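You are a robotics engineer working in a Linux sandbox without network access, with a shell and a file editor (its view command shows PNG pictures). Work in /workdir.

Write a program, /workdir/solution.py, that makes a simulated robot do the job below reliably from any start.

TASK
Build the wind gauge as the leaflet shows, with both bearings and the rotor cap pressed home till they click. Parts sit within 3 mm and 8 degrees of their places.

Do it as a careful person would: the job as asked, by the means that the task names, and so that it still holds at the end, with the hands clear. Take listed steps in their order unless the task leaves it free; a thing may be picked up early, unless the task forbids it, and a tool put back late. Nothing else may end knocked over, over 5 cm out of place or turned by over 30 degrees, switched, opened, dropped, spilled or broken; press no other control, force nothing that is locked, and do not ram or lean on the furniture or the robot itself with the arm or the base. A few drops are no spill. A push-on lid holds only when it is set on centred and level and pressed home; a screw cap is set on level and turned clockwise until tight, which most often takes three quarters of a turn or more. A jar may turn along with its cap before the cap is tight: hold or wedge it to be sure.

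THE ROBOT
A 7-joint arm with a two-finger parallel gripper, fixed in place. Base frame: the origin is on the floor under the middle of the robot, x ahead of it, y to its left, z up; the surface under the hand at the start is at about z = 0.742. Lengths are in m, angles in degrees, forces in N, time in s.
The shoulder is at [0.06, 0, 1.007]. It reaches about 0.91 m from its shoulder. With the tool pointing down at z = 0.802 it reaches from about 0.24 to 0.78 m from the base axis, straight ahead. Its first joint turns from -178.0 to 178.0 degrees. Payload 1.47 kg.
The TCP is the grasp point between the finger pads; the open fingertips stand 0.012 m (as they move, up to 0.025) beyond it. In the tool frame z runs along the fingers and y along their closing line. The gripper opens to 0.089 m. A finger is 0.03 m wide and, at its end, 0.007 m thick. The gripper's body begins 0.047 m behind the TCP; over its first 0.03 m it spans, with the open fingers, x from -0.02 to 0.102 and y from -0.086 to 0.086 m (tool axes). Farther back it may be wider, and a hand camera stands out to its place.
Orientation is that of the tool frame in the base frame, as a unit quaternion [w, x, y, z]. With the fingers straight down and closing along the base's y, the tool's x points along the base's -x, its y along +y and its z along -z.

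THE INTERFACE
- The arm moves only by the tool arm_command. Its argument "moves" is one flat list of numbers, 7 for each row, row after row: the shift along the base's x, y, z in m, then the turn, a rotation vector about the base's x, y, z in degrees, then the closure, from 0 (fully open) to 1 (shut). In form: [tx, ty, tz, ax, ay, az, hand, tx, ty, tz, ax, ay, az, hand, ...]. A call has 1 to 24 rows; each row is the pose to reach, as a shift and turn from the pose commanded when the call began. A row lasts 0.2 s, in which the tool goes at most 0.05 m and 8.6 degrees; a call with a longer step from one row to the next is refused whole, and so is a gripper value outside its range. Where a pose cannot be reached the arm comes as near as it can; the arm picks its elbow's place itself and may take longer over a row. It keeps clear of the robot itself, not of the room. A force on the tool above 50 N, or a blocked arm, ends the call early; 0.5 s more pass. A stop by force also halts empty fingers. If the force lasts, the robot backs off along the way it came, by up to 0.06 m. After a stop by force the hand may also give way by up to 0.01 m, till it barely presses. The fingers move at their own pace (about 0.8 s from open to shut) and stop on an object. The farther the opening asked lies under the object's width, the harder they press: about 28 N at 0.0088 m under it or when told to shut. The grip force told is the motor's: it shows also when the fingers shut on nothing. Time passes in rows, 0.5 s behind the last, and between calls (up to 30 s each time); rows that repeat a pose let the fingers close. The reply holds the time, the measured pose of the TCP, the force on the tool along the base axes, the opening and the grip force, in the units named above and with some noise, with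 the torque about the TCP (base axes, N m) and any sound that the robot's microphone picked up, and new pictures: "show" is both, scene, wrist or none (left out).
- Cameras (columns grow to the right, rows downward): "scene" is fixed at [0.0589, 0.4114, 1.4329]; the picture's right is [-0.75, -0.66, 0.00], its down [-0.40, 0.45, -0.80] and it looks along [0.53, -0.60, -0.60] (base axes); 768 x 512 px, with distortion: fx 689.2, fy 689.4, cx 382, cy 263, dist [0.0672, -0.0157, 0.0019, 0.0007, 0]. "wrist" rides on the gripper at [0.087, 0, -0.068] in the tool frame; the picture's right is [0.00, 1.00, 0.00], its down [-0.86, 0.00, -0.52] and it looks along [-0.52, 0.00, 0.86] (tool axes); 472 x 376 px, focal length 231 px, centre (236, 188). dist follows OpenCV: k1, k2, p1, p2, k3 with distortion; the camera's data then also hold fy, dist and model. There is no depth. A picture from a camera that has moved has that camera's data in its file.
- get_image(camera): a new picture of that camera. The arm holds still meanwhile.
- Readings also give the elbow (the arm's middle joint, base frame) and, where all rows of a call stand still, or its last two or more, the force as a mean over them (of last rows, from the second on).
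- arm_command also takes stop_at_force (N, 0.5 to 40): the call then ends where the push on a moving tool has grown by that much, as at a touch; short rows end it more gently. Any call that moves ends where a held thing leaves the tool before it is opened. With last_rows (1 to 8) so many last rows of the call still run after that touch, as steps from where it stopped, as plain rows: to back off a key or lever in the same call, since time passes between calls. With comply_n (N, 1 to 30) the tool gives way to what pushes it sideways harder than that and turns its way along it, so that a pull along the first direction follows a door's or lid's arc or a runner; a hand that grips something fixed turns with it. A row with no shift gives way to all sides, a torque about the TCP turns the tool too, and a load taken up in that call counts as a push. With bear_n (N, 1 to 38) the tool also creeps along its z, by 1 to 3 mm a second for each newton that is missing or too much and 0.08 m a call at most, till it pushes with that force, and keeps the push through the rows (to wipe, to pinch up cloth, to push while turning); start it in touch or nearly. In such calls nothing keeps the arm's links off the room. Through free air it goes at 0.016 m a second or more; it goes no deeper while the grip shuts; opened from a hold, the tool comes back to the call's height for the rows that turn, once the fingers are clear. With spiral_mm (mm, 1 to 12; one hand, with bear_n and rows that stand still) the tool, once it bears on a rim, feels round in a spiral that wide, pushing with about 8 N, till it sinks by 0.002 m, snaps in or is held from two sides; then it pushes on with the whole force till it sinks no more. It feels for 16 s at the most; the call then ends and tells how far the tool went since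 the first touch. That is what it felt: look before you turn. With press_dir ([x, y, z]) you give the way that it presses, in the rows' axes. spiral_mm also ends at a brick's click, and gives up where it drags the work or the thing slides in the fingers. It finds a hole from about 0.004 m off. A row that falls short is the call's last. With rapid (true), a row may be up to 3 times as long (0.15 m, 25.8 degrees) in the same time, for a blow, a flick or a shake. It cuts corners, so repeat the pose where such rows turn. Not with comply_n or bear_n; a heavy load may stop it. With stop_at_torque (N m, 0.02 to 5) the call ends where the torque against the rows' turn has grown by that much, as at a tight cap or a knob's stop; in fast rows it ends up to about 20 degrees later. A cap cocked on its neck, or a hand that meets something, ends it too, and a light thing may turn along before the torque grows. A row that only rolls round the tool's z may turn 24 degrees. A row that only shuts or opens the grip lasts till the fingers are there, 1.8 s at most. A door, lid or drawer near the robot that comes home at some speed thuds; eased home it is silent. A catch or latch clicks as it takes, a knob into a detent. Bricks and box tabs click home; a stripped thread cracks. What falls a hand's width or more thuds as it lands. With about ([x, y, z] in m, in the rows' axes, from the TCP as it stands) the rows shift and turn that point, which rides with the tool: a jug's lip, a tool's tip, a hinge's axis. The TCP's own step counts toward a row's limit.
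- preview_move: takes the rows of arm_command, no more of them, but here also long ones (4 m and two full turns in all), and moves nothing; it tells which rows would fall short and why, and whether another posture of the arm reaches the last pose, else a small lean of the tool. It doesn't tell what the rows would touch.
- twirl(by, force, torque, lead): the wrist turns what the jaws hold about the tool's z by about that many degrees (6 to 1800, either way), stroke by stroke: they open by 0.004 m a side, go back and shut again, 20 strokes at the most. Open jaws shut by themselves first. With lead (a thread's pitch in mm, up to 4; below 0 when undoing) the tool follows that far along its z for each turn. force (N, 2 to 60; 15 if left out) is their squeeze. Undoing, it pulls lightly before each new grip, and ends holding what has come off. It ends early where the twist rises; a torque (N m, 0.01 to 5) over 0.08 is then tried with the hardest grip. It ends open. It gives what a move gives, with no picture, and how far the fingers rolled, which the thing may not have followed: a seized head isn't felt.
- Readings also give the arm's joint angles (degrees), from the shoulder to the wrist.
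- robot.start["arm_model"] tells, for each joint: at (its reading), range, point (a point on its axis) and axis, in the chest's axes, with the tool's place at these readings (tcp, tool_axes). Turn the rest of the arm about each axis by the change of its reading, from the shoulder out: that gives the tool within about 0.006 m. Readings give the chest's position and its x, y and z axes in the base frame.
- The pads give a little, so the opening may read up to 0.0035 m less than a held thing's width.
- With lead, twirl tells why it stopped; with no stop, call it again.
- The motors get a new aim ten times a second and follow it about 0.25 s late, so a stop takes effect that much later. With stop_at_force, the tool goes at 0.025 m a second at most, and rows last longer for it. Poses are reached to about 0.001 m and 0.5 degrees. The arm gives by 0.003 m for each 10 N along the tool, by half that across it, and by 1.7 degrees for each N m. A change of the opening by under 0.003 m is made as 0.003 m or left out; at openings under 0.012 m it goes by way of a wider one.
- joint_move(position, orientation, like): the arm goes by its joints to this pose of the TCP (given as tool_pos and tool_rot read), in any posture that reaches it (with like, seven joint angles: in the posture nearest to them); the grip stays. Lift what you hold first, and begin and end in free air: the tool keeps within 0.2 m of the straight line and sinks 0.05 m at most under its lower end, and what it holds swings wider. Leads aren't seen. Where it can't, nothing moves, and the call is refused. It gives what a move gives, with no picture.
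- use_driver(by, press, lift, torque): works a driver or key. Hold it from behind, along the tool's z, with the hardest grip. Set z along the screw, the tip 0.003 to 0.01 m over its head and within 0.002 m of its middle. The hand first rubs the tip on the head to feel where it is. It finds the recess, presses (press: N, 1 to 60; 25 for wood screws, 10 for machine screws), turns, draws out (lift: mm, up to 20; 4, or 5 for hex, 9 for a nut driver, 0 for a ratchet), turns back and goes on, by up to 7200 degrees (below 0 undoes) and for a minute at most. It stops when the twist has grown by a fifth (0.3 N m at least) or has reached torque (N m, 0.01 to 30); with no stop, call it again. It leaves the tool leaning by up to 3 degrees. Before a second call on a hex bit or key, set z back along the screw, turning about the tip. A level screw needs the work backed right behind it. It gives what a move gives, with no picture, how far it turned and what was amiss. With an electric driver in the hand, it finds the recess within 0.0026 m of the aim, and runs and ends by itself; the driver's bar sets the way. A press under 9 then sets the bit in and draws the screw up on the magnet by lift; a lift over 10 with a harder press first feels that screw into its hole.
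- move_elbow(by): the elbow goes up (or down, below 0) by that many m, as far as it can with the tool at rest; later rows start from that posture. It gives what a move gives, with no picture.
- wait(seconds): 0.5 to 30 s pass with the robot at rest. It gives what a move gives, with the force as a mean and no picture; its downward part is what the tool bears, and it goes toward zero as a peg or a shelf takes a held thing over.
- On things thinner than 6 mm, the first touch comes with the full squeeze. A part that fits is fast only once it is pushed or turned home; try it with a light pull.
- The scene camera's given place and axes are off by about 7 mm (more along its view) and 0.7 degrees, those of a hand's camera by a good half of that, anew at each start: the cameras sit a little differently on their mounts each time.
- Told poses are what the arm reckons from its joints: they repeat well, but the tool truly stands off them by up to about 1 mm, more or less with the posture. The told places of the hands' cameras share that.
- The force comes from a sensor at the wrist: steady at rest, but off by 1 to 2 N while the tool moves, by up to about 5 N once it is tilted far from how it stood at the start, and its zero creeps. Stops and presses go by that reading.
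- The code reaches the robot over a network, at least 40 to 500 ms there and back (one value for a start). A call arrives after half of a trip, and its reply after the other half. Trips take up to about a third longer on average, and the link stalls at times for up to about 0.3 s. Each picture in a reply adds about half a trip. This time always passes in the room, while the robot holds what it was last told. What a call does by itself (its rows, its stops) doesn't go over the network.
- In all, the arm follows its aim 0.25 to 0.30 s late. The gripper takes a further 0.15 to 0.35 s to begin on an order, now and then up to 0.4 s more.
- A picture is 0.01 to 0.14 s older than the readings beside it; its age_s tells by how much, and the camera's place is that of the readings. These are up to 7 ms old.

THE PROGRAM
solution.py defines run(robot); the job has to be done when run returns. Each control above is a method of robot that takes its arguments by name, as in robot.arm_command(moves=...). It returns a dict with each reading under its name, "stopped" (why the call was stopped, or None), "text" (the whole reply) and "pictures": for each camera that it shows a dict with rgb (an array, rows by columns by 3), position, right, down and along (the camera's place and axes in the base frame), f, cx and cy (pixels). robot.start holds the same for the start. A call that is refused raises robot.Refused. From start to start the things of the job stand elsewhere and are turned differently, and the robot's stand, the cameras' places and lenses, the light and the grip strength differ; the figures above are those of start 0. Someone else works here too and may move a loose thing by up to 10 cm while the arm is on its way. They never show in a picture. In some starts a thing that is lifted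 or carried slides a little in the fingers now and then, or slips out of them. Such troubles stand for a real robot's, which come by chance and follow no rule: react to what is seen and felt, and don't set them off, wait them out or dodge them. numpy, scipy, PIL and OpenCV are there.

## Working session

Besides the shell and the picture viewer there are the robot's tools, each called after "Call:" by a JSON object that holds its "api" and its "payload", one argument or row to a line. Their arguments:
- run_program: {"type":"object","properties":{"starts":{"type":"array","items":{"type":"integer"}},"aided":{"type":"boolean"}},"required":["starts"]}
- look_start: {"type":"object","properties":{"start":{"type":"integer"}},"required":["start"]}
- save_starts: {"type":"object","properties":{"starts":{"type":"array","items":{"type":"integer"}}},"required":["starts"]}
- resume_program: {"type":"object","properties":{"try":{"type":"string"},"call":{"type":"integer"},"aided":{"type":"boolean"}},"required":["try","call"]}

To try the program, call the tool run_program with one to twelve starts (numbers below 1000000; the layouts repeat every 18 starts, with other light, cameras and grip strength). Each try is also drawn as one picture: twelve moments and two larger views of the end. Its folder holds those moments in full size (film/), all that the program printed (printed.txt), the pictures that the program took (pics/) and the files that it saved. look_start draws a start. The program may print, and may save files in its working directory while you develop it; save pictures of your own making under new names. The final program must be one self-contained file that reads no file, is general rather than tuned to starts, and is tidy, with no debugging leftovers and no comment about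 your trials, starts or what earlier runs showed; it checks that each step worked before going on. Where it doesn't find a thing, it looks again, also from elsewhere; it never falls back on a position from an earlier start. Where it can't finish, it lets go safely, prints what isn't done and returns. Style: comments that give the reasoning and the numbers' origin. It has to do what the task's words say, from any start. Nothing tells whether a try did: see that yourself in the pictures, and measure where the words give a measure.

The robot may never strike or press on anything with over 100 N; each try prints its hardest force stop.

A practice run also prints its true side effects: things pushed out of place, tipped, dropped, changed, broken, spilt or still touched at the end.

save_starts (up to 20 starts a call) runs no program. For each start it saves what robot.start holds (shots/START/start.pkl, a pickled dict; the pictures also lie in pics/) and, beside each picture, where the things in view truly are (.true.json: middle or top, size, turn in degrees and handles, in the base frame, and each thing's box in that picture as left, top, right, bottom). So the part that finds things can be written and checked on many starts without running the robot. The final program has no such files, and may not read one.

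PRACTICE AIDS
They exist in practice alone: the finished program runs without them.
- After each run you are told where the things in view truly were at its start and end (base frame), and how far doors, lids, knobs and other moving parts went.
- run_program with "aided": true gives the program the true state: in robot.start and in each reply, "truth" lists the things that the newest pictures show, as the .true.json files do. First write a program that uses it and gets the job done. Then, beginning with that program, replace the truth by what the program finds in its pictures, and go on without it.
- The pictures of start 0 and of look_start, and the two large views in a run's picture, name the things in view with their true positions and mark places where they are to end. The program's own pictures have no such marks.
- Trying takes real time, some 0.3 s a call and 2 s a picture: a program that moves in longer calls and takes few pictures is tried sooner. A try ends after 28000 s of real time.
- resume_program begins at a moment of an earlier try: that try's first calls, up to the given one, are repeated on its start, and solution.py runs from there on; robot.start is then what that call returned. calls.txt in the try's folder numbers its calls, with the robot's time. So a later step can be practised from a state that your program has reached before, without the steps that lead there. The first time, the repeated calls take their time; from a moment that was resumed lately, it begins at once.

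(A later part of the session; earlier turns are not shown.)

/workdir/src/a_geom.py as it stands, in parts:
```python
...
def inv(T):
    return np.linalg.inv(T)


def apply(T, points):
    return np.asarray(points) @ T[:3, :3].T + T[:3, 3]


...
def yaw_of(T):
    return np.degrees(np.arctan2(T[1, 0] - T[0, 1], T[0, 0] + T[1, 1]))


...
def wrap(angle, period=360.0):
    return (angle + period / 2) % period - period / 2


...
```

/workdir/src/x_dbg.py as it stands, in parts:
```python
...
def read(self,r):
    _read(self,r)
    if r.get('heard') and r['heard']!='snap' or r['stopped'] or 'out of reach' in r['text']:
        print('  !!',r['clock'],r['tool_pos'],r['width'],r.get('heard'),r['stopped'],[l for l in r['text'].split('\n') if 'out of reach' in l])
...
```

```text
truly, at the end (base frame, m): wind gauge arm middle [0.661, 0.004, 0.794], turned -93.0 degrees; rotor hub middle [0.667, 0.114, 0.854], turned -94.0 degrees; wind scoop middle [0.671, 0.064, 0.871], turned -94.0 degrees; wind scoop middle [0.621, 0.135, 0.871], turned 146.0 degrees; wind scoop middle [0.709, 0.143, 0.871], turned 26.0 degrees; wind vane middle [0.656, -0.108, 0.847], turned -94.0 degrees; tail fin middle [0.651, -0.18, 0.889], turned -94.0 degrees; sealed bearing middle [0.656, -0.106, 0.842], turned -87.0 degrees; rotor cap middle [0.667, 0.114, 0.886], turned -161.0 degrees; vane parts tray middle [0.622, -0.315, 0.765], turned -104.0 degrees; wind gauge leaflet middle [0.888, -0.071, 0.881], turned -92.0 degrees
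------------------------------------------------------------------------------------------------------------------------------------------------------------------------------------------------------------------------------------------------------------------------------------------------------------------------------------------------------------------------------------------------------------------------------------------------------------------------------------------------------------------------------------------------------------------------------------------------------------------------------------------------------------------------------------------------------------------------------------------------------------------------------------------------------------------------------------------------------------------------------------------------------------------------------------------------------------------------------------------------------------------------------------------------------------------------------------------------------------------------------------------------------------------------------------------------------------------------------------------------------------------------------------------------------------------------------------------------------------------------------------------------------------------------------------------------------------------------------------------------------------------------------------------------------------------------------------------------------------------------------------------------------------------------------------------------------------------------------------------------------------------------------------------------------------------------------------------------------------------------------------------------------------------------------------------------------------------------------------------------------------------------------------------------------------------------------------------------------------------------------------------------------------------------------------------------------------------------------------------------------------------------------------------------------------------------------------------------------------------------------------------------------------------------------------------------------------------------------------------------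---------------------------------------------------------------------------------------------------

start 3: the program ran to its end; ended at 806 s after 494 calls; force stops 0; side effects: none; picture: runs/015_start3/film.png
truly, at the start (base frame, m): wind gauge arm middle [0.656, -0.17, 0.783], turned -92.0 degrees; rotor hub middle [0.691, 0.199, 0.777], turned -92.0 degrees; wind scoop middle [0.721, 0.107, 0.762], turned -92.0 degrees; wind scoop middle [0.646, 0.109, 0.762], turned -92.0 degrees; wind scoop middle [0.571, 0.111, 0.762], turned -92.0 degrees; wind vane middle [0.681, -0.471, 0.769], turned -96.0 degrees; tail fin middle [0.608, -0.446, 0.777], turned -96.0 degrees; sealed bearing middle [0.541, -0.418, 0.748], turned -96.0 degrees; sealed bearing middle [0.533, -0.493, 0.748], turned -96.0 degrees; rotor cap middle [0.591, 0.202, 0.749], turned -92.0 degrees; rotor parts tray middle [0.639, 0.13, 0.754], turned -92.0 degrees
truly, at the end (base frame, m): wind gauge arm middle [0.656, -0.17, 0.783], turned -92.0 degrees; rotor hub middle [0.659, -0.061, 0.844], turned -91.0 degrees; wind scoop middle [0.665, -0.111, 0.861], turned -91.0 degrees; wind scoop middle [0.612, -0.041, 0.861], turned 149.0 degrees; wind scoop middle [0.699, -0.03, 0.861], turned 29.0 degrees; wind vane middle [0.652, -0.283, 0.837], turned -92.0 degrees; tail fin middle [0.65, -0.355, 0.878], turned -91.0 degrees; sealed bearing middle [0.652, -0.28, 0.831], turned -96.0 degrees; rotor cap middle [0.659, -0.061, 0.875], turned -178.0 degrees; vane parts tray middle [0.611, -0.465, 0.754], turned -96.0 degrees; wind gauge leaflet middle [0.874, -0.223, 0.87], turned -92.0 degrees
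------------------------------------------------------------------------------------------------------------------------------------------------------------------------------------------------------------------------------------------------------------------------------------------------------------------------------------------------------------------------------------------------------------------------------------------------------------------------------------------------------------------------------------------------------------------------------------------------------------------------------------------------------------------------------------------------------------------------------------------------------------------------------------------------------------------------------------------------------------------------------------------------------------------------------------------------------------------------------------------------------------------------------------------------------------------------------------------------------------------------------------------------------------------------------------------------------------------------------------------------------------------------------------------------------------------------------------------------------------------------------------------------------------------------------------------------------------------------------------------------------------------------------------------------------------------------------------------------------------------------------------------------------------------------------------------------------------------------------------------------------------------------------------------------------------------------------------------------------------------------------------------------------------------------------------------------------------------------------------------------------------------------------------------------------------------------------------------------------------------------------------------------------------------------------------------------------------------------------------------------------------------------------------------------------------------------------------------------------------------------------------------------------------------------------------------------------------------------------------------------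---------------------------------------------------------------------------------------------------

start 144: the program ran to its end; ended at 1112 s after 680 calls; force stops 0; side effects: none; picture: runs/015_start144/film.png
truly, at the start (base frame, m): wind gauge arm middle [0.643, -0.187, 0.787], turned -95.0 degrees; rotor hub middle [0.701, 0.179, 0.781], turned -95.0 degrees; wind scoop middle [0.726, 0.086, 0.766], turned -95.0 degrees; wind scoop middle [0.651, 0.093, 0.766], turned -95.0 degrees; wind scoop middle [0.576, 0.099, 0.766], turned -95.0 degrees; wind vane middle [0.629, -0.489, 0.773], turned -91.0 degrees; tail fin middle [0.554, -0.471, 0.781], turned -91.0 degrees; sealed bearing middle [0.485, -0.449, 0.752], turned -91.0 degrees; sealed bearing middle [0.484, -0.524, 0.752], turned -91.0 degrees; rotor cap middle [0.602, 0.188, 0.753], turned -95.0 degrees
truly, at the end (base frame, m): wind gauge arm middle [0.643, -0.187, 0.787], turned -96.0 degrees; rotor hub middle [0.654, -0.078, 0.848], turned -89.0 degrees; wind scoop middle [0.662, -0.129, 0.863], turned -89.0 degrees; wind scoop middle [0.495, -0.134, 0.751], turned 47.0 degrees; wind scoop middle [0.606, -0.061, 0.863], turned 151.0 degrees; wind vane middle [0.629, -0.489, 0.773], turned -91.0 degrees; tail fin middle [0.555, -0.471, 0.781], turned -91.0 degrees; sealed bearing middle [0.632, -0.297, 0.835], turned -98.0 degrees; rotor cap middle [0.602, 0.188, 0.753], turned -95.0 degrees; vane parts tray middle [0.559, -0.491, 0.758], turned -91.0 degrees
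------------------------------------------------------------------------------------------------------------------------------------------------------------------------------------------------------------------------------------------------------------------------------------------------------------------------------------------------------------------------------------------------------------------------------------------------------------------------------------------------------------------------------------------------------------------------------------------------------------------------------------------------------------------------------------------------------------------------------------------------------------------------------------------------------------------------------------------------------------------------------------------------------------------------------------------------------------------------------------------------------------------------------------------------------------------------------------------------------------------------------------------------------------------------------------------------------------------------------------------------------------------------------------------------------------------------------------------------------------------------------------------------------------------------------------------------------------------------------------------------------------------------------------------------------------------------------------------------------------------------------------------------------------------------------------------------------------------------------------------------------------------------------------------------------------------------------------------------------------------------------------------------------------------------------------------------------------------------------------------------------------------------------------------------------------------------------------------------------------------------------------------------------------------------------------------------------------------------------------------------------------------------------------------------------------------------------------------------------------------------------------------------------------------------------------------------------------------------------------------------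---------------------------------------------------------------------------------------------------

start 110: the program ran to its end; ended at 394 s after 230 calls; force stops 0; side effects: none; picture: runs/015_start110/film.png
truly, at the start (base frame, m): wind gauge arm middle [0.648, -0.085, 0.78], turned -92.0 degrees; rotor hub middle [0.685, 0.284, 0.773], turned -92.0 degrees; wind scoop middle [0.715, 0.192, 0.759], turned -92.0 degrees; wind scoop middle [0.64, 0.195, 0.759], turned -92.0 degrees; wind scoop middle [0.565, 0.197, 0.759], turned -92.0 degrees; wind vane middle [0.683, -0.423, 0.765], turned -98.0 degrees; tail fin middle [0.611, -0.396, 0.773], turned -98.0 degrees; sealed bearing middle [0.544, -0.367, 0.745], turned -98.0 degrees; sealed bearing middle [0.534, -0.441, 0.745], turned -98.0 degrees; rotor cap middle [0.585, 0.288, 0.746], turned -92.0 degrees
truly, at the end (base frame, m): wind gauge arm middle [0.647, -0.085, 0.78], turned -93.0 degrees; rotor hub middle [0.685, 0.284, 0.773], turned -92.0 degrees; wind scoop middle [0.715, 0.192, 0.759], turned -92.0 degrees; wind scoop middle [0.64, 0.195, 0.759], turned -92.0 degrees; wind scoop middle [0.565, 0.197, 0.759], turned -92.0 degrees; wind vane middle [0.683, -0.423, 0.765], turned -98.0 degrees; tail fin middle [0.611, -0.396, 0.773], turned -98.0 degrees; sealed bearing middle [0.566, -0.365, 0.745], turned -33.0 degrees; sealed bearing middle [0.652, 0.025, 0.828], turned -53.0 degrees; rotor cap middle [0.585, 0.288, 0.746], turned -92.0 degrees; vane parts tray middle [0.613, -0.417, 0.751], turned -98.0 degrees; wind gauge leaflet middle [0.877, -0.138, 0.866], turned -93.0 degrees
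------------------------------------------------------------------------------------------------------------------------------------------------------------------------------------------------------------------------------------------------------------------------------------------------------------------------------------------------------------------------------------------------------------------------------------------------------------------------------------------------------------------------------------------------------------------------------------------------------------------------------------------------------------------------------------------------------------------------------------------------------------------------------------------------------------------------------------------------------------------------------------------------------------------------------------------------------------------------------------------------------------------------------------------------------------------------------------------------------------------------------------------------------------------------------------------------------------------------------------------------------------------------------------------------------------------------------------------------------------------------------------------------------------------------------------------------------------------------------------------------------------------------------------------------------------------------------------------------------------------------------------------------------------------------------------------------------------------------------------------------------------------------------------------------------------------------------------------------------------------------------------------------------------------------------------------------------------------------------------------------------------------------------------------------------------------------------------------------------------------------------------------------------------------------------------------------------------------------------------------------------------------------------------------------------------------------------------------------------------------------------------------------------------------------------------------------------------------------------------------------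---------------------------------------------------------------------------------------------------

start 16: the program ran to its end; ended at 150 s after 76 calls; force stops 0; side effects: none; picture: runs/015_start16/film.png
truly, at the start (base frame, m): wind gauge arm middle [0.661, 0.148, 0.792], turned -81.0 degrees; rotor hub middle [0.626, 0.517, 0.785], turned -81.0 degrees; wind scoop middle [0.673, 0.433, 0.771], turned -81.0 degrees; wind scoop middle [0.599, 0.421, 0.771], turned -81.0 degrees; wind scoop middle [0.525, 0.409, 0.771], turned -81.0 degrees; wind vane middle [0.758, -0.146, 0.778], turned -76.0 degrees; tail fin middle [0.682, -0.148, 0.785], turned -76.0 degrees; sealed bearing middle [0.609, -0.145, 0.757], turned -76.0 degrees; sealed bearing middle [0.627, -0.218, 0.757], turned -76.0 degrees; rotor cap middle [0.527, 0.501, 0.758], turned -81.0 degrees; vane parts tray middle [0.691, -0.166, 0.763], turned -76.0 degrees
truly, at the end (base frame, m): wind gauge arm middle [0.661, 0.148, 0.792], turned -81.0 degrees; rotor hub middle [0.626, 0.517, 0.785], turned -81.0 degrees; wind scoop middle [0.673, 0.433, 0.771], turned -81.0 degrees; wind scoop middle [0.599, 0.421, 0.771], turned -81.0 degrees; wind scoop middle [0.525, 0.409, 0.771], turned -81.0 degrees; wind vane middle [0.758, -0.146, 0.778], turned -76.0 degrees; tail fin middle [0.682, -0.148, 0.785], turned -76.0 degrees; sealed bearing middle [0.609, -0.145, 0.757], turned -76.0 degrees; sealed bearing middle [0.627, -0.218, 0.757], turned -76.0 degrees; rotor cap middle [0.527, 0.501, 0.758], turned -81.0 degrees; vane parts tray middle [0.691, -0.166, 0.763], turned -76.0 degrees; wind gauge leaflet middle [0.895, 0.135, 0.879], turned -81.0 degrees
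------------------------------------------------------------------------------------------------------------------------------------------------------------------------------------------------------------------------------------------------------------------------------------------------------------------------------------------------------------------------------------------------------------------------------------------------------------------------------------------------------------------------------------------------------------------------------------------------------------------------------------------------------------------------------------------------------------------------------------------------------------------------------------------------------------------------------------------------------------------------------------------------------------------------------------------------------------------------------------------------------------------------------------------------------------------------------------------------------------------------------------------------------------------------------------------------------------------------------------------------------------------------------------------------------------------------------------------------------------------------------------------------------------------------------------------------------------------------------------------------------------------------------------------------------------------------------------------------------------------------------------------------------------------------------------------------------------------------------------------------------------------------------------------------------------------------------------------------------------------------------------------------------------------------------------------------------------------------------------------------------------------------------------------------------------------------------------------------------------------------------------------------------------------------------------------------------------------------------------------------------------------------------------------------------------------------------------------------------------------------------------------------------------------------------------------------------------------------------------------------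---------------------------------------------------------------------------------------------------

start 17: the program ran to its end; ended at 927 s after 609 calls; force stops 0; side effects: none; picture: runs/015_start17/film.png
truly, at the start (base frame, m): wind gauge arm middle [0.656, -0.186, 0.78], turned -104.0 degrees; rotor hub middle [0.768, 0.167, 0.773], turned -104.0 degrees; wind scoop middle [0.778, 0.071, 0.759], turned -104.0 degrees; wind scoop middle [0.706, 0.089, 0.759], turned -104.0 degrees; wind scoop middle [0.633, 0.107, 0.759], turned -104.0 degrees; wind vane middle [0.618, -0.497, 0.766], turned -98.0 degrees; tail fin middle [0.547, -0.469, 0.774], turned -99.0 degrees; sealed bearing middle [0.481, -0.439, 0.745], turned -99.0 degrees; sealed bearing middle [0.469, -0.513, 0.745], turned -99.0 degrees; rotor cap middle [0.671, 0.191, 0.746], turned -104.0 degrees; rotor parts tray middle [0.703, 0.111, 0.751], turned -104.0 degrees
truly, at the end (base frame, m): wind gauge arm middle [0.656, -0.186, 0.78], turned -104.0 degrees; rotor hub middle [0.683, -0.08, 0.84], turned -104.0 degrees; wind scoop middle [0.678, -0.13, 0.857], turned -104.0 degrees; wind scoop middle [0.642, -0.05, 0.857], turned 135.0 degrees; wind scoop middle [0.729, -0.059, 0.857], turned 16.0 degrees; wind vane middle [0.628, -0.296, 0.833], turned -104.0 degrees; tail fin middle [0.612, -0.365, 0.875], turned -104.0 degrees; sealed bearing middle [0.629, -0.293, 0.828], turned -107.0 degrees; rotor cap middle [0.683, -0.08, 0.872], turned -173.0 degrees; vane parts tray middle [0.549, -0.49, 0.751], turned -99.0 degrees; wind gauge leaflet middle [0.852, -0.305, 0.867], turned -104.0 degrees
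------------------------------------------------------------------------------------------------------------------------------------------------------------------------------------------------------------------------------------------------------------------------------------------------------------------------------------------------------------------------------------------------------------------------------------------------------------------------------------------------------------------------------------------------------------------------------------------------------------------------------------------------------------------------------------------------------------------------------------------------------------------------------------------------------------------------------------------------------------------------------------------------------------------------------------------------------------------------------------------------------------------------------------------------------------------------------------------------------------------------------------------------------------------------------------------------------------------------------------------------------------------------------------------------------------------------------------------------------------------------------------------------------------------------------------------------------------------------------------------------------------------------------------------------------------------------------------------------------------------------------------------------------------------------------------------------------------------------------------------------------------------------------------------------------------------------------------------------------------------------------------------------------------------------------------------------------------------------------------------------------------------------------------------------------------------------------------------------------------------------------------------------------------------------------------------------------------------------------------------------------------------------------------------------------------------------------------------------------------------------------------------------------------------------------------------------------------------------------------------------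---------------------------------------------------------------------------------------------------

start 9: the program ran to its end; ended at 1538 s after 755 calls; force stops 0; side effects: none; picture: runs/015_start9/film.png
truly, at the start (base frame, m): wind gauge arm middle [0.636, -0.283, 0.781], turned -99.0 degrees; rotor hub middle [0.721, 0.078, 0.774], turned -99.0 degrees; wind scoop middle [0.738, -0.017, 0.76], turned -99.0 degrees; wind scoop middle [0.664, -0.005, 0.76], turned -99.0 degrees; wind scoop middle [0.59, 0.007, 0.76], turned -99.0 degrees; wind vane middle [0.618, -0.568, 0.767], turned -101.0 degrees; tail fin middle [0.548, -0.537, 0.775], turned -101.0 degrees; sealed bearing middle [0.484, -0.504, 0.746], turned -101.0 degrees; sealed bearing middle [0.469, -0.577, 0.746], turned -101.0 degrees; rotor cap middle [0.622, 0.094, 0.747], turned -99.0 degrees
truly, at the end (base frame, m): wind gauge arm middle [0.636, -0.283, 0.781], turned -99.0 degrees; rotor hub middle [0.654, -0.175, 0.841], turned -100.0 degrees; wind scoop middle [0.698, -0.151, 0.858], turned 20.0 degrees; wind scoop middle [0.653, -0.225, 0.858], turned -100.0 degrees; wind scoop middle [0.611, -0.149, 0.858], turned 140.0 degrees; wind vane middle [0.618, -0.395, 0.834], turned -98.0 degrees; tail fin middle [0.547, -0.537, 0.775], turned -102.0 degrees; sealed bearing middle [0.618, -0.392, 0.829], turned -101.0 degrees; rotor cap middle [0.654, -0.175, 0.873], turned 175.0 degrees; vane parts tray middle [0.548, -0.558, 0.752], turned -101.0 degrees; wind gauge leaflet middle [0.845, -0.395, 0.868], turned -99.0 degrees
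------------------------------------------------------------------------------------------------------------------------------------------------------------------------------------------------------------------------------------------------------------------------------------------------------------------------------------------------------------------------------------------------------------------------------------------------------------------------------------------------------------------------------------------------------------------------------------------------------------------------------------------------------------------------------------------------------------------------------------------------------------------------------------------------------------------------------------------------------------------------------------------------------------------------------------------------------------------------------------------------------------------------------------------------------------------------------------------------------------------------------------------------------------------------------------------------------------------------------------------------------------------------------------------------------------------------------------------------------------------------------------------------------------------------------------------------------------------------------------------------------------------------------------------------------------------------------------------------------------------------------------------------------------------------------------------------------------------------------------------------------------------------------------------------------------------------------------------------------------------------------------------------------------------------------------------------------------------------------------------------------------------------------------------------------------------------------------------------------------------------------------------------------------------------------------------------------------------------------------------------------------------------------------------------------------------------------------------------------------------------------------------------------------------------------------------------------------------------------------------------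---------------------------------------------------------------------------------------------------
```

```bash
cd /workdir && cat > summ.sh <<'EOF'
#!/bin/bash
# summ.sh NNN : short story of each try
for d in runs/$1_*; do echo -n "## ${d##*start}: "; awk '/^==/{h=$0; next} /^(DONE|TROUBLE|CRASH)|^[A-Za-z ]+: |^The |^Not|!!|FAILED/{ if(h){printf "%s | ",h; h=""}; s=$0; sub(/FAILED.*/,"FAILED",s); sub(/stopped in row/,"row",s); sub(/the force on the tool changed.*/,"force",s); gsub(/ +/," ",s); printf "%s | ",substr(s,1,170)} END{print ""}' $d/printed.txt; done
EOF
chmod +x summ.sh; ./summ.sh 015
```

```text
## 103: == rotor bearing 75.9 |  FAILED |  FAILED |  FAILED |  FAILED |  FAILED | rotor bearing: the rotor bearing does not go in. |  !! 230.5 [0.6636, -0.2654, 0.7797] 0.0292 None row 14: force |  FAILED |  FAILED |  FAILED |  FAILED |  FAILED | rotor bearing: the rotor bearing does not go in. |  !! 381.2 [0.663, -0.2632, 0.8151] 0.0 thud row 4: the held thing left the tool; the commanded pose is now the measured one [] | TROUBLE the part slipped out of the fingers | 
## 110: == vane bearing 186.2 |  FAILED |  FAILED |  FAILED |  FAILED |  FAILED | vane bearing: the vane bearing does not go in. |  !! 394.2 [0.5443, -0.367, 0.8099] 0.0 None row 4: the held thing left the tool; the commanded pose is now the measured one [] | TROUBLE the part slipped out of the fingers | 
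## 14: == vane bearing 175.1 |  !! 201.7 [0.5646, -0.4136, 0.804] 0.0 None row 6: the held thing left the tool; the commanded pose is now the measured one [] | vane bearing: the part slipped out of the fingers. | == fin 820.8 | DONE 909.0 | 
## 144: == second scoop 469.1 | The second scoop does not sit in its place. |  FAILED |  FAILED |  FAILED |  FAILED |  FAILED | second scoop: the second scoop does not go in. |  FAILED |  FAILED |  FAILED |  FAILED |  FAILED | second scoop: the second scoop does not go in. |  !! 880.3 [0.5729, 0.1176, 0.7989] 0.0119 None row 12: force | == third scoop 964.2 | TROUBLE no loose scoop was found | 
## 148: == cap 592.5 |  !! 629.7 [0.6771, 0.1053, 0.9264] 0.0 None row 1: the held thing left the tool; the commanded pose is now the measured one [] | cap: the part slipped out of the fingers. |  !! 630.4 [0.6771, 0.1052, 0.9265] 0.0 None row 1: the held thing left the tool; the commanded pose is now the measured one [] | cap: no loose cap was found. | TROUBLE no loose cap was found | 
## 149: == fin 686.5 | DONE 769.3 | 
## 155: == rotor bearing 69.8 |  FAILED |  FAILED |  FAILED |  FAILED |  FAILED | rotor bearing: the rotor bearing does not go in. |  !! 226.2 [0.5243, -0.4335, 0.7884] 0.0292 None row 14: force | == hub 394.9 |  FAILED |  FAILED | == fin 932.1 | DONE 1021.3 | 
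## 16: == rotor bearing 77.2 |  !! 103.1 [0.5988, -0.1473, 0.9354] 0.0887 None None ['out of reach, approached as far as the arm can: row 5 (row 5: joint 6 at its end (1 is at the shoulder); short by 0 | rotor bearing: a pose is out of reach. |  !! 116.6 [0.5988, -0.1475, 0.9371] 0.0887 None None ['out of reach, approached as far as the arm can: row 5 (row 5: joint 6 at its end (1 is at the shoulder); short by 0 | rotor bearing: a pose is out of reach. |  !! 131.5 [0.5983, -0.1474, 0.9355] 0.0887 None None ['out of reach, approached as far as the arm can: row 5 (row 5: joint 6 at its end (1 is at the shoulder); short by 0 | rotor bearing: a pose is out of reach. |  !! 145.0 [0.5991, -0.1474, 0.9356] 0.0887 None None ['out of reach, approached as far as the arm can: row 5 (row 5: joint 6 at its end (1 is at the shoulder); short by 0 | rotor bearing: a pose is out of reach. | TROUBLE the rotor bearing could not be set in | 
## 17: == vane bearing 160.1 | vane bearing: the bearing is not where it was. |  FAILED |  FAILED |  FAILED |  FAILED | == fin 851.6 | DONE 927.1 | 
## 25: == fin 723.9 | DONE 809.7 | 
## 3: == fin 721.5 | DONE 805.8 | 
## 9: == fin 724.9 | TROUBLE the fin could not be set in | 
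```

```bash
cd /workdir && f(){ echo "#### $1"; sed -n "/== $2/,\$p" runs/015_start$1/printed.txt | grep -v '  D \|clutter\|  held\|near' | head -$3 | sed 's/  */ /g' | cut -c1-170; }; f 103 "rotor bearing" 12; f 110 "vane bearing" 8;  f 155 "rotor bearing" 9; f 155 hub 15; f 17 "vane bearing" 12; f 14 "vane bearing" 7; f 148 cap 12; f 9 fin 16
```

```text
#### 103
== rotor bearing 75.9
 places [0.76, 0.73, 0.49, 0.41]
 found [0.79, 0.79, 0.24] T tilt 0 err [-0.4 -0.3 -0.1] -0.0
 grip [-0. -0.1 -0. ] [ 0.1 -0.1 0. ] 1.0 0.0296 T tilt 0 err [-0.5 -0.7 -0.1] -0.0
 lift [-0.3 0.1 0.1] [ 0. -0.2 -0. ] 0.99 0.0296 T tilt 0 err [-0.5 0.2 -0.8] -0.0
 gauge 0.82 over [ 6. 0.2 -3.3] [-0.1 6.7 -0. ] 0.32 0.0292 T tilt 0 err [-0.2 0.1 3.7] 0.0
 gauge 0.76 over [ 4.8 0. -3. ] [0. 4.4 0. ] 0.41 0.0292 T tilt 1 err [ 0.1 -0.4 3.2] 0.0
 FAILED . [0.4 0. 7.1]F[-0.5 -0.3 1.4] [-0.1 -0.1 7.1]F[1.8 0.8 2.2] [0.1 0. 7. ]F[-1.4 -0.4 4. ] [0.1 0. 6.9]F[-1.4 -0.4 4. ] [0.1 0. 6.9]F[-1.3 -0.4 4. ] [-0.1 0. 7. ]F
 gauge 0.83 over [ 4.4 0. -3.2] [ 0.1 4.1 -0. ] 0.37 0.0292 T tilt 1 err [1.4 0. 3.1] -0.0
 gauge 0.79 over [-1.2 -0.2 2.9] [ 0. -1.6 0. ] 0.81 0.0292 T tilt 4 err [1.7 0.1 2.9] -0.0
 FAILED . [-0.6 -0.1 7.1]F[-0.4 -0.1 1.3] [0.1 0.1 6.5]F[-0.2 -0.1 2. ] [0.9 0.1 5.8]F[0.7 0.6 2.2] [0.9 0.1 5.8]F[0.6 0.5 3.2] [0.9 0.1 5.8]F[0.6 0.5 3.2] [1. 0.1 5.8]F[
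 gauge 0.82 over [-0.7 0. 2.4] [-0. 0.1 -0. ] 0.53 0.0292 T tilt 8 err [ 1.3 -0. 3. ] 0.0
#### 110
== vane bearing 186.2
 found [0.34, 0.32, 0.28, 0.27, 0.23] found [0.45, 0.38, 0.34, 0.33, 0.33] found [0.4, 0.34, 0.31, 0.29, 0.27] places [0.86, 0.47, 0.39, 0.36]
 found [0.83, 0.33] T tilt 0 err [ 0.9 -0.3 -0.5] 0.0
 grip [-0. -0.2 -0.1] [0. 0.2 0. ] 1.0 0.0296 T tilt 0 err [ 0.8 0.1 -0.2] 0.0
 lift [ 3.5 0.2 -2.6] [0. 4.9 0. ] 0.41 0.0296 T tilt 0 err [ 1. -0.3 4.1] 0.0
 gauge 0.81 over [ 5.6 -0. -4.2] [0.1 6.1 0. ] 0.41 0.0296 T tilt 1 err [0.4 0.3 3.7] -0.0
 gauge 0.87 over [0.1 0.2 2.5] [-0.1 4.3 -0. ] 0.58 0.0296 T tilt 3 err [ 1.3 -0.6 3.3] -0.0
 FAILED . . . [ 0. -0.2 4.1]F[-1.5 0.4 1.6] [-0.1 -0.3 4.1]F[-0.9 0.7 2.6] [-0.2 -0.3 4.1]F[-1.3 0.3 4.7] [-0.2 -0.3 4.1]F[-1.2 0.2 4.9] [-0.2 -0.3 4.1]F[-1.3 0.2 4.9] [-
#### 155
== rotor bearing 69.8
 places [0.72, 0.66, 0.45, 0.38]
 found [0.71, 0.7, 0.28, 0.24] T tilt 0 err [-0.8 -0.6 -0.8] 0.0
 grip [ 0.2 0.1 -0.4] [-0. -0. -0.] 0.98 0.0296 T tilt 0 err [-0.5 0.7 -0.5] 0.0
 lift [-0.1 0.2 0.4] [-0. -0.3 0. ] 0.98 0.0296 T tilt 0 err [-0.9 0.6 -0.1] 0.0
 gauge 0.78 over [ 5. 0. -2.9] [0. 8.1 0. ] 0.31 0.0296 T tilt 0 err [-0.6 0.1 4.3] -0.0
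 gauge 0.77 over [ 5.4 -0.1 -3.5] [0.1 8.2 0. ] 0.35 0.0296 T tilt 0 err [-0.2 -0.1 3.8] -0.0
 FAILED . [0.2 0.2 5.2]F[-0.2 0.2 1.5] [0.2 0.2 5.1]F[-0.6 0.3 3.1] [0.2 0.2 5.1]F[-0.6 0.4 3.1] [0.2 0.2 5.1]F[-0.6 0.4 3.1] [0.2 0.2 5.1]F[-0.6 0.4 3.1] [0.2 0.2 5.1]F[
 gauge 0.78 over [ 5.8 -0.2 -3.4] [ 0.1 10. -0. ] 0.33 0.0296 T tilt 4 err [-0. -0.1 3.9] -0.0
#### 155
== hub 394.9
 places [0.76, 0.14, 0.1, 0.08]
 found [0.85] T tilt 0 err [ 0.5 0.4 -0.5] 0.6
 grip [ 0.4 -0.3 -0.4] [ 0.2 -0.1 -0.3] 0.68 0.0476 T tilt 0 err [-0.2 -0.6 -0.4] -0.6
 lift [ 0.2 -0.3 -0.1] [ 0.3 -0.4 -0.2] 0.72 0.0476 T tilt 0 err [-0.4 -0. -0.5] -0.6
 gauge 0.8 over [-0.1 -0.2 3.8] [-0. -1.8 1.2] 0.56 0.0473 T tilt 2 err [-0.5 -0.3 2.8] 4.1
 gauge 0.81 over [-2.1 -0.2 3.6] [-0.1 -2.3 1.3] 0.57 0.0473 T tilt 2 err [ 1.2 -0.3 2.6] 4.4
 FAILED . [-0.6 -0.2 28.3]F[-1.5 0.1 2.9] [-0.5 -0.3 28.3]F[-1.4 0.8 4.2] [-0.6 -0.2 28.2]F[0. 0.5 3.6] [-0.5 -0.2 28.2]F[0.1 0.6 3.5] [-0.5 -0.2 28.2]F[0.2 0.6 3.4] [-0.
 gauge 0.8 over [-3. -0.1 3.1] [-0.1 -2.2 1.5] 0.7 0.0473 T tilt 2 err [1.8 0.9 2.3] 3.2
 gauge 0.81 over [-3.2 0. 2.6] [ 0. -2.5 0.8] 0.71 0.0473 T tilt 2 err [2.5 0.5 2.5] 2.0
 FAILED . [ 0.1 0.1 27.1]F[-1.3 0.1 2.9] [ 0.2 0.1 27.1]F[-2. 0.2 4.4] [-0. 0.1 27.1]F[0.2 0.2 3.8] [-0. 0. 27.1]F[0.5 0.1 3.7] [-0.1 0. 27.1]F[0.4 0.1 3.8] [-0.1 0. 27.1
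 gauge 0.76 over [-3.1 -0.2 2.5] [ 0.1 -2.9 0.2] 0.72 0.0473 T tilt 3 err [1.4 0.5 2.2] 0.3
 gauge 0.81 over [-2.5 0.1 2.3] [ 0. -2.5 0.2] 0.71 0.0473 T tilt 3 err [1.2 0.6 2.1] 0.0
 in . [ 0.5 -0.2 26.4]F[ 0.1 -0.2 1.3] [ 1. 0.4 25.6]F[0.4 0.1 2.6] [ 0.8 0.5 25.6]F[2.3 0.1 2.8] [ 1.6 0.9 24.7]F[1. 0.9 4. ] [ 1.6 1. 24.6]F[1.2 0.9 3.9] [ 1.5 1.2 21.3
 gauge 0.77 result [ 0.2 0.2 -1.2][ 1.2 0. -0.3] 0.8 T tilt 0 err [-0.7 -0.5 -0.6] 0.0
#### 17
== vane bearing 160.1
 found [0.15, 0.13] found [0.44, 0.31, 0.28, 0.27, 0.25] found [0.73, 0.29] T tilt 0 err [-1.2 -0. -0.7] 0.0
vane bearing: the bearing is not where it was.
 found [0.72, 0.3] T tilt 0 err [-1. -0.1 -0.6] -0.0
 grip [0.3 0.1 0.2] [-0.1 0. -0. ] 1.0 0.0295 T tilt 0 err [-0.1 0.5 -0.3] -0.0
 lift [0. 0.1 0.3] [-0.1 -0.1 -0. ] 0.99 0.0295 T tilt 0 err [-1.1 0.1 0.1] 0.0
 gauge 0.74 over [ 0.3 0.1 -0. ] [-0.1 0.8 0. ] 0.96 0.0295 T tilt 0 err [-0.9 -0.2 -0.2] -0.0
 gauge 0.77 over [ 0.7 -0.1 1.1] [ 0. 0.9 -0. ] 0.94 0.0295 T tilt 0 err [-1. -0.2 1.3] -0.0
 FAILED . [-0.3 -0.7 5. ]F[0.2 0.1 1.5] [-0.3 -0.4 4.8]F[ 1.6 -0.6 2.9] [0.1 0. 2.6]F[0.6 0.1 2.6] [ 0.1 -0.2 2.6]F[-0.4 0.4 4.2] [ 0.2 -0.3 2.6]F[-0.2 0.2 4.1] [ 0.2 -0.
 gauge 0.72 over [ 0.6 -0.2 1.3] [0. 4.1 0. ] 0.96 0.0295 T tilt 3 err [-1. -0.3 0.8] -0.0
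 gauge 0.76 over [-0.1 0.4 0.6] [-0.1 3.8 -0. ] 0.97 0.0295 T tilt 3 err [ 0.6 -0.1 1. ] 0.0
 FAILED . . [ 0.5 -0.3 4.4]F[ 0.8 -0.4 2.5] [ 0.9 -0.3 1.9]F[ 1.8 -0.9 0.5] [ 1. -0.3 1.7]F[0.2 0.1 1.7] [ 1.1 -0.4 1.7]F[-0.3 0.4 3.5] [ 1.2 -0.4 1.7]F[-0.1 0.3 3.4] [ 1
#### 14
== vane bearing 175.1
 found [0.78, 0.2] T tilt 0 err [ 0.2 0.2 -3.1] 0.0
 grip [ 1.7 0. -1.9] [-0. -0.2 0. ] 1.0 0.03 T tilt 0 err [-1.9 1.9 -2.4] 0.0
 !! 201.7 [0.5646, -0.4136, 0.804] 0.0 None stopped in row 6: the held thing left the tool; the commanded pose is now the measured one []
vane bearing: the part slipped out of the fingers.
 gauge 0.74 result [ 0.2 0.3 -0. ][ 1.4 0.1 -0. ] 0.29 T tilt 0 err [112.9 127.2 83.2] 0.0
 found [0.79, 0.27] T tilt 0 err [ 1.1 -0.4 -3.1] -0.0
#### 148
== cap 592.5
 places [0.93, 0.25, 0.19, 0.16]
 found [0.86] T tilt 0 err [ 0.6 -0.7 0.5] -0.0
 grip [-1.5 -0.1 1.4] [-0. -0.8 -0. ] 0.86 0.0293 T tilt 0 err [ 1. -0.4 0.3] -0.0
 lift [-1.1 0.1 1.5] [-0. 0.2 -0. ] 0.97 0.0293 T tilt 0 err [-0.1 -0.3 1.2] -0.0
 !! 629.7 [0.6771, 0.1053, 0.9264] 0.0 None stopped in row 1: the held thing left the tool; the commanded pose is now the measured one []
cap: the part slipped out of the fingers.
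 !! 630.4 [0.6771, 0.1052, 0.9265] 0.0 None stopped in row 1: the held thing left the tool; the commanded pose is now the measured one []
 gauge 0.84 result [ 2.8 0.4 -0.3][-0.7 0.4 -0. ] 0.31 T tilt 25 err [ 0.1 3.6 -3.7] -0.0
 found [0.15, 0.05, 0.05, 0.02, 0.0] found [] places [0.33, 0.18, 0.1, 0.09]
 places [0.24, 0.22, 0.2, 0.19]
 places [0.29, 0.23, 0.18, 0.1]
#### 9
== fin 724.9
 places [0.86, 0.58, 0.18, 0.17]
 found [0.8, 0.2, 0.18, 0.11, 0.09] T tilt 0 err [-0.4 0.3 -1.6] 0.7
 grasp 0 9 [0.626, 0.63] [0.021, 0.069]
 grip [ 2. -0.1 -3.1] [-0.1 -0.4 0. ] 1.0 0.0027 T tilt 0 err [ 0.5 0.2 -1.6] 0.3
 lift [ 2.7 0. -3.7] [ 0.1 -0.1 0.2] 1.0 0.0027 T tilt 0 err [ 0.1 0.8 -1.2] 0.3
 gauge 0.0 gauge 0.0 gauge 0.0 gauge 0.0 gauge 0.0fin: the fin does not go in.
 found [0.78, 0.16, 0.13, 0.11, 0.1] T tilt 4 err [ 0.4 0.7 -1.9] 1.1
 grasp 0 9 [0.627, 0.63] [0.02, 0.069]
 grip [ 2.3 -0.3 -3.4] [-0.1 -0.3 -0.1] 1.0 0.0027 T tilt 0 err [-0.2 0.2 -2. ] -0.1
 lift [ 2.6 -0. -3.1] [ 0.1 -0. 0.1] 1.0 0.0027 T tilt 0 err [ 0. 0.9 -1.4] -0.1
 gauge 0.0 gauge 0.0 gauge 0.0 gauge 0.0 gauge 0.0fin: the fin does not go in.
 found [0.82, 0.14, 0.13, 0.1, 0.07] T tilt 0 err [-0.4 0.1 -1.7] 0.3
 grasp 0 9 [0.627, 0.63] [0.02, 0.069]
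 grip [ 2.7 -0.2 -3.6] [-0.2 -0.5 -0.2] 1.0 0.0027 T tilt 0 err [-0. 0.4 -1.7] 0.0
 lift [ 2.7 -0.3 -2.9] [-0.1 -0.3 -0.2] 0.98 0.0027 T tilt 0 err [-0.2 0.5 -1.2] 0.0
```

```bash
cd /workdir && cat > slides.py <<'EOF'
exec(open('dev.py').read())
for d in sorted(glob.glob(f'runs/{sys.argv[1]}_*')):
    L,m=pickle.load(open(d+'/log.pkl','rb')); prev=None
    for i,l in enumerate(L):
        if 'kind' not in l or not l['truth']: continue
        ts=[t for t in l['truth'] if t['name'].endswith(l['kind'])]
        if not ts: continue
        t=min(ts,key=lambda t:np.linalg.norm(l['tool'][:3,3]-t['centre']))
        cur=(apply(inv(l['tool']),t['centre'])*1000,t['tilt'],wrap(t['yaw']-yaw_of(l['tool']@l['held'])),l['clock'])
        if l['what']=='grip': t0=l['clock']
        elif np.linalg.norm(cur[0]-prev[0])>1.5 or abs(wrap(cur[2]-prev[2]))>2.5:
            print(d[9:],i,l['kind'],l['what'],f'{prev[3]-t0:.0f}-{cur[3]-t0:.0f}s',(cur[0]-prev[0]).round(1),'tilt',prev[1],cur[1],'dyaw',round(wrap(cur[2]-prev[2]),1))
        prev=cur
EOF
python3 slides.py 015; sed -n '/== second scoop/,$p' runs/015_start144/printed.txt | grep -v '  D \|clutter\|  held\|near' | sed 's/  */ /g' | cut -c1-200 | awk 'NR<=16 || /==|result|found|^ in/'
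```

```text
start103 16 bearing over 3-10s [-0.4  0.2  4.5] tilt 0 0 dyaw 1.4
start103 33 bearing over 3-10s [-0.1  0.4  3. ] tilt 0 0 dyaw 1.2
start110 34 bearing lift 0-4s [-0.4 -0.2  4.3] tilt 0 0 dyaw 2.0
start144 65 scoop over 3-11s [-2.2  0.4  0.3] tilt 1 2 dyaw 0.2
start144 75 scoop over 3-11s [-1.8  0.2  0.9] tilt 0 3 dyaw 0.1
start144 92 scoop over 3-11s [-1.8 -0.3  0.1] tilt 6 6 dyaw -0.1
start144 109 scoop over 3-11s [-1.8  0.1  0.3] tilt 0 3 dyaw 0.2
start148 35 hub lift 0-3s [-0.3  0.7  1.4] tilt 0 0 dyaw -0.1
start148 59 scoop over 11-13s [0.4 1.  1.6] tilt 2 2 dyaw -0.3
start149 99 fin over 8-10s [ 1.4  0.4 -0.5] tilt 1 1 dyaw -0.3
start155 16 bearing over 3-10s [-0.5  0.   4.4] tilt 0 0 dyaw 4.7
start155 53 hub over 3-9s [-0.3 -0.2  3.3] tilt 0 2 dyaw -4.7
start155 106 vane lift 0-3s [ 1.2 -1.   0.1] tilt 2 2 dyaw -0.1
start17 36 bearing over 9-11s [0.3 0.  1.6] tilt 0 0 dyaw 1.0
start17 54 hub over 9-11s [ 0.7 -0.5  2. ] tilt 0 0 dyaw -1.0
start17 83 scoop over 3-14s [-0.1 -0.6  2.3] tilt 0 2 dyaw 1.1
start17 112 fin lift 0-3s [-0.5  0.3  3.1] tilt 0 0 dyaw 0.0
start3 16 bearing over 3-10s [-1.2 -0.   0.4] tilt 0 1 dyaw 2.7
start3 36 hub over 3-9s [0.5 0.3 0.3] tilt 0 1 dyaw 6.0
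start3 46 scoop over 3-11s [-0.9  1.2  0.4] tilt 0 0 dyaw 0.2
start3 56 scoop over 3-11s [-2.  -1.3 -0. ] tilt 0 3 dyaw 0.7
start3 66 scoop over 3-15s [-2.4  1.5 -0.7] tilt 0 2 dyaw 0.1
start3 76 cap over 3-12s [-0.8 -1.2 -0.5] tilt 0 1 dyaw 0.5
start3 86 vane over 3-10s [-0.2  0.4  2.8] tilt 1 2 dyaw -1.5
== second scoop 469.1
 found [0.83, 0.83, 0.23, 0.21, 0.15] T tilt 0 err [-0. -1.2 -0.5] -0.6
 grasp 180 0 [0.521, 0.513] [0.115, 0.051]
 grip [-0.8 -0.2 -1.3] [-0.3 -5.7 0.9] 0.59 0.0119 T tilt 1 err [ 0.8 -1. -1.2] 0.5
 lift [-1.1 -0.3 -0.7] [ 0. -0.2 0.5] 0.9 0.0119 T tilt 1 err [ 1.2 -0.6 -1.3] 0.5
 gauge 0.55 over [-1.8 -0.2 -0.4] [-0.1 -0.9 0.4] 0.82 0.0119 T tilt 2 err [ 0.9 -1.6 -1. ] 0.3
 gauge 0.53 over [0.1 0.3 0.1] [ 0.1 -0.2 -0.2] 0.55 0.0119 T tilt 1 err [-0.3 -0. -0.2] -0.7
 in . . . [ 0.3 -0.2 10.6]F[-1.2 0.7 2.4] [ 0.2 0.1 10.4]F[-1.9 1.2 4.4] [-0.4 1. 9.7]F[-1.2 0.6 3.2] [-0.4 1.1 9.6]F[-1.2 0.6 3.1] . . . . [-1.1 1.2 -0.8]F[-0.5 0.4 1.9] [-1.1 1.2 -0.9]F[-1.6 0.7 4.4
 gauge 0.48 result [1.1 0.8 0.4][-2.9 8.1 -0.2] 0.77 T tilt 6 err [ 0.2 -1.1 0.4] 0.7
The second scoop does not sit in its place.
 found [0.84, 0.26, 0.24, 0.2, 0.19] T tilt 0 err [ 0.5 -0.2 0.4] -0.0
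 grasp 180 0 [0.449, 0.526] [0.135, 0.054]
 grip [-0.2 -0. -1.3] [ 0.1 -5. 0.2] 0.59 0.0119 T tilt 0 err [ 1. 0.1 -0.6] -0.1
 lift [-1.5 0.3 -0.1] [ 0.1 -0. -0.1] 0.85 0.0119 T tilt 0 err [ 0.7 0.2 -0.6] -0.1
 gauge 0.64 over [-1.8 0.2 -0.1] [-0.1 -0.4 -0.2] 0.68 0.0119 T tilt 3 err [ 1.5 -1.5 0.2] -0.2
 gauge 0.63 over [-0.2 -0.1 -0.2] [ 0.1 -0.3 0.1] 0.66 0.0119 T tilt 2 err [-0.6 -0.6 -0.2] -0.0
 found [0.71, 0.4, 0.34, 0.31, 0.3] T tilt 7 err [ 0. -0.6 0.1] -0.4
 found [0.85, 0.42, 0.33, 0.32, 0.32] T tilt 0 err [ 0.5 -0.3 -0.5] 0.2
 in . . . . . . . . . [-0.2 0.2 -0.7]F[ 0. -0. 2.2] [-0.2 0.2 -0.7]F[-1. 0.4 4.6]
 gauge 0.61 result [0.9 0.5 0.1][-0.2 3.9 0.5] 0.8 T tilt 5 err [-0.2 -0.7 0.2] -0.0
== third scoop 964.2
 found [0.35, 0.31, 0.23, 0.21, 0.19] places [0.42, 0.32, 0.28, 0.28]
 found [0.33, 0.3, 0.22, 0.19, 0.16] places [0.44, 0.41, 0.31, 0.29]
 found [0.28, 0.25, 0.23, 0.22, 0.19] found [0.37, 0.29, 0.26, 0.22, 0.16] places [0.66, 0.44, 0.35, 0.3]
 found [0.41, 0.34, 0.28, 0.28, 0.19] found [0.29, 0.26, 0.19, 0.17] found [0.37, 0.33, 0.33, 0.14, 0.14]third scoop: no loose scoop was found.
TROUBLE no loose scoop was found
```

```bash
cd /workdir && for d in runs/015_*; do echo -n "${d##*start}: "; grep -A1 '^mount' $d/printed.txt | sed 's/stand \[[^]]*\]\[[^]]*\]//; s/  */ /g; s/T tilt 0//' | tr '\n' ' '; grep 'found.*err' $d/printed.txt | sed 's/.*err \[//; s/\].*//' | awk '{printf "%s ",$3}'; echo; done; grep -m1 'joint 6' runs/015_start16/printed.txt; grep -h "grasp" runs/015_start3/printed.txt | sed 's/.*grasp/grasp/' | tail -2; python3 -c "
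import pickle
s=pickle.load(open('shots/16/start.pkl','rb')); print(s['arm_model'], s.keys())"
```

```text
103: mount [ 2.1 -5.1 5.1][-0.2 -0.3 -0.2] [0.88, 0.84, 0.68, 0.83, 0.82, 0.76, 0.87]   err [-0.5 -0.2 -0. ] -0.4 -0.1 0.1 
110: mount [ 3.5 1.8 -2.3][-0.6 -0.2 0.1] [0.88, 0.85, 0.71, 0.8, 0.83, 0.78, 0.84]   err [ 0.3 0.3 -0. ] -0.0 -0.4 -0.5 
14: mount [ 4.1 0.5 -1.5][ 0.3 -0.2 0.1] [0.88, 0.82, 0.61, 0.82, 0.77, 0.76, 0.79]   err [-0.1 0. -0.4] 0.2 -3.1 -3.1 -3.1 -0.3 -0.6 -0.7 -1. -0.5 -1.3 -1. -0.7 
144: mount [ 2.6 2. -2.7][ 0.2 -0.3 0.2] [0.9, 0.82, 0.64, 0.81, 0.78, 0.77, 0.86]   err [-0.5 -1.2 0.2] -0.2 0. -0.6 -0.5 0.1 -0.5 0.4 0.1 -0.5 
148: mount [-0. -3.2 0.8][-0. -0. -0.2] [0.9, 0.85, 0.73, 0.83, 0.84, 0.75, 0.87]   err [ 0. -0.1 0.3] -0.3 -0.3 -0.1 0.6 -0.2 0.2 -0. 0.5 
149: mount [-0.3 1.3 7.3][0.1 0.5 0.2] [0.9, 0.81, 0.67, 0.83, 0.77, 0.75, 0.8]   err [-0.2 -0.1 -1. ] 0.2 -1.1 -1.4 -1. -1. -1.4 -1.1 -1. -1.4 -1.4 
155: mount [ 1.3 -1.4 -7.2][-0.3 0.1 0.1] [0.91, 0.83, 0.66, 0.8, 0.74, 0.74, 0.85]   err [-0.7 -0.4 -0.5] 0.4 -0.8 -1. -0.7 -0.5 -0.7 -1. -0.9 -0.7 -1.4 -1.4 
16: mount [ 3.6 -0.6 -3. ][-0.2 0.2 -0.2] [0.9, 0.8, 0.66, 0.82, 0.75, 0.69, 0.8]   err [-0.9 0.1 -0.4] 0.3 -0.5 -0.5 -0.8 -0.9 
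17: mount [ 2.9 0.7 -1.9][-0.6 0.1 0.2] [0.87, 0.86, 0.68, 0.78, 0.78, 0.77, 0.79]   err [-0.2 -0.6 -0.4] 0.1 -0.8 -0.7 -0.6 -0.2 -0.9 -0.4 -0.7 -0.6 -1.9 -1.8 
25: mount [-0.9 1.9 -2.4][-0.2 -0.5 0.3] [0.87, 0.87, 0.74, 0.8, 0.82, 0.77, 0.8]   err [0.9 0.3 0.6] 0.1 0.3 0.6 1.1 0.7 0.3 0.8 0.6 -0. -0.5 
3: mount [ 3.3 -0.9 0.6][-0.3 0. -0.1] [0.89, 0.82, 0.67, 0.81, 0.88, 0.81, 0.83]   err [-1.1 -2.5 0.1] 0.3 0.2 0.3 -0.4 0.3 0.3 0.3 0.2 -0.8 -1.5 
9: mount [-0. 2.2 -4.9][-0.3 -0. 0.1] [0.88, 0.81, 0.73, 0.84, 0.85, 0.78, 0.84]   err [ 0.3 0.1 -0.9] -0.4 -1.2 -0.9 -0.4 -1.5 -1.3 -1.4 -1.1 -1. -1.6 -1.9 -1.7 -1.9 
  !! 103.1 [0.5988, -0.1473, 0.9354] 0.0887 None None ['out of reach, approached as far as the arm can: row 5 (row 5: joint 6 at its end (1 is at the shoulder); short by 0.01 m and 2.0 degrees)']
grasp 0 36 [0.638, 0.538] [0.065, 0.05]
grasp 0 0 [0.632, 0.616] [0.039, 0.08]
{'at': [-35.4, -21.64, 6.98, 124.2, 2.65, 77.33, 150.48], 'range': [[-175.0, 175.0], [-116.0, 118.0], [-175.0, 175.0], [-3.0, 181.0], [-175.0, 175.0], [-95.0, 178.0], [-175.0, 175.0]], 'point': [[0.06, 0.0, 0.0], [0.06, 0.0, 0.0], [-0.0281, 0.0626, 0.2723], [0.0151, 0.0397, 0.2916], [0.3225, -0.13, 0.2918], [0.3225, -0.13, 0.2918], [0.3886, -0.1674, 0.1948]], 'axis': [[0.0, 0.0, 1.0], [0.5793, 0.8151, 0.0], [-0.3006, 0.2137, 0.9295], [0.4829, 0.8745, -0.0448], [0.8492, -0.4802, -0.2197], [0.4923, 0.8704, 0.0003], [-0.0002, 0.0005, -1.0]], 'slides': [False, False, False, False, False, False, False], 'tcp': [0.3886, -0.1673, 0.045], 'tool_axes': [[-1.0, -0.0005, 0.0002], [-0.0005, 1.0, 0.0005], [-0.0002, 0.0005, -1.0]]} dict_keys(['stopped', 'text', 'clock', 'tool_pos', 'tool_rot', 'ft_force', 'wrist_torque', 'width', 'grip_force', 'joint angles', 'elbow', 'chest position', 'chest axes', 'pictures',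 'arm_model'])
```

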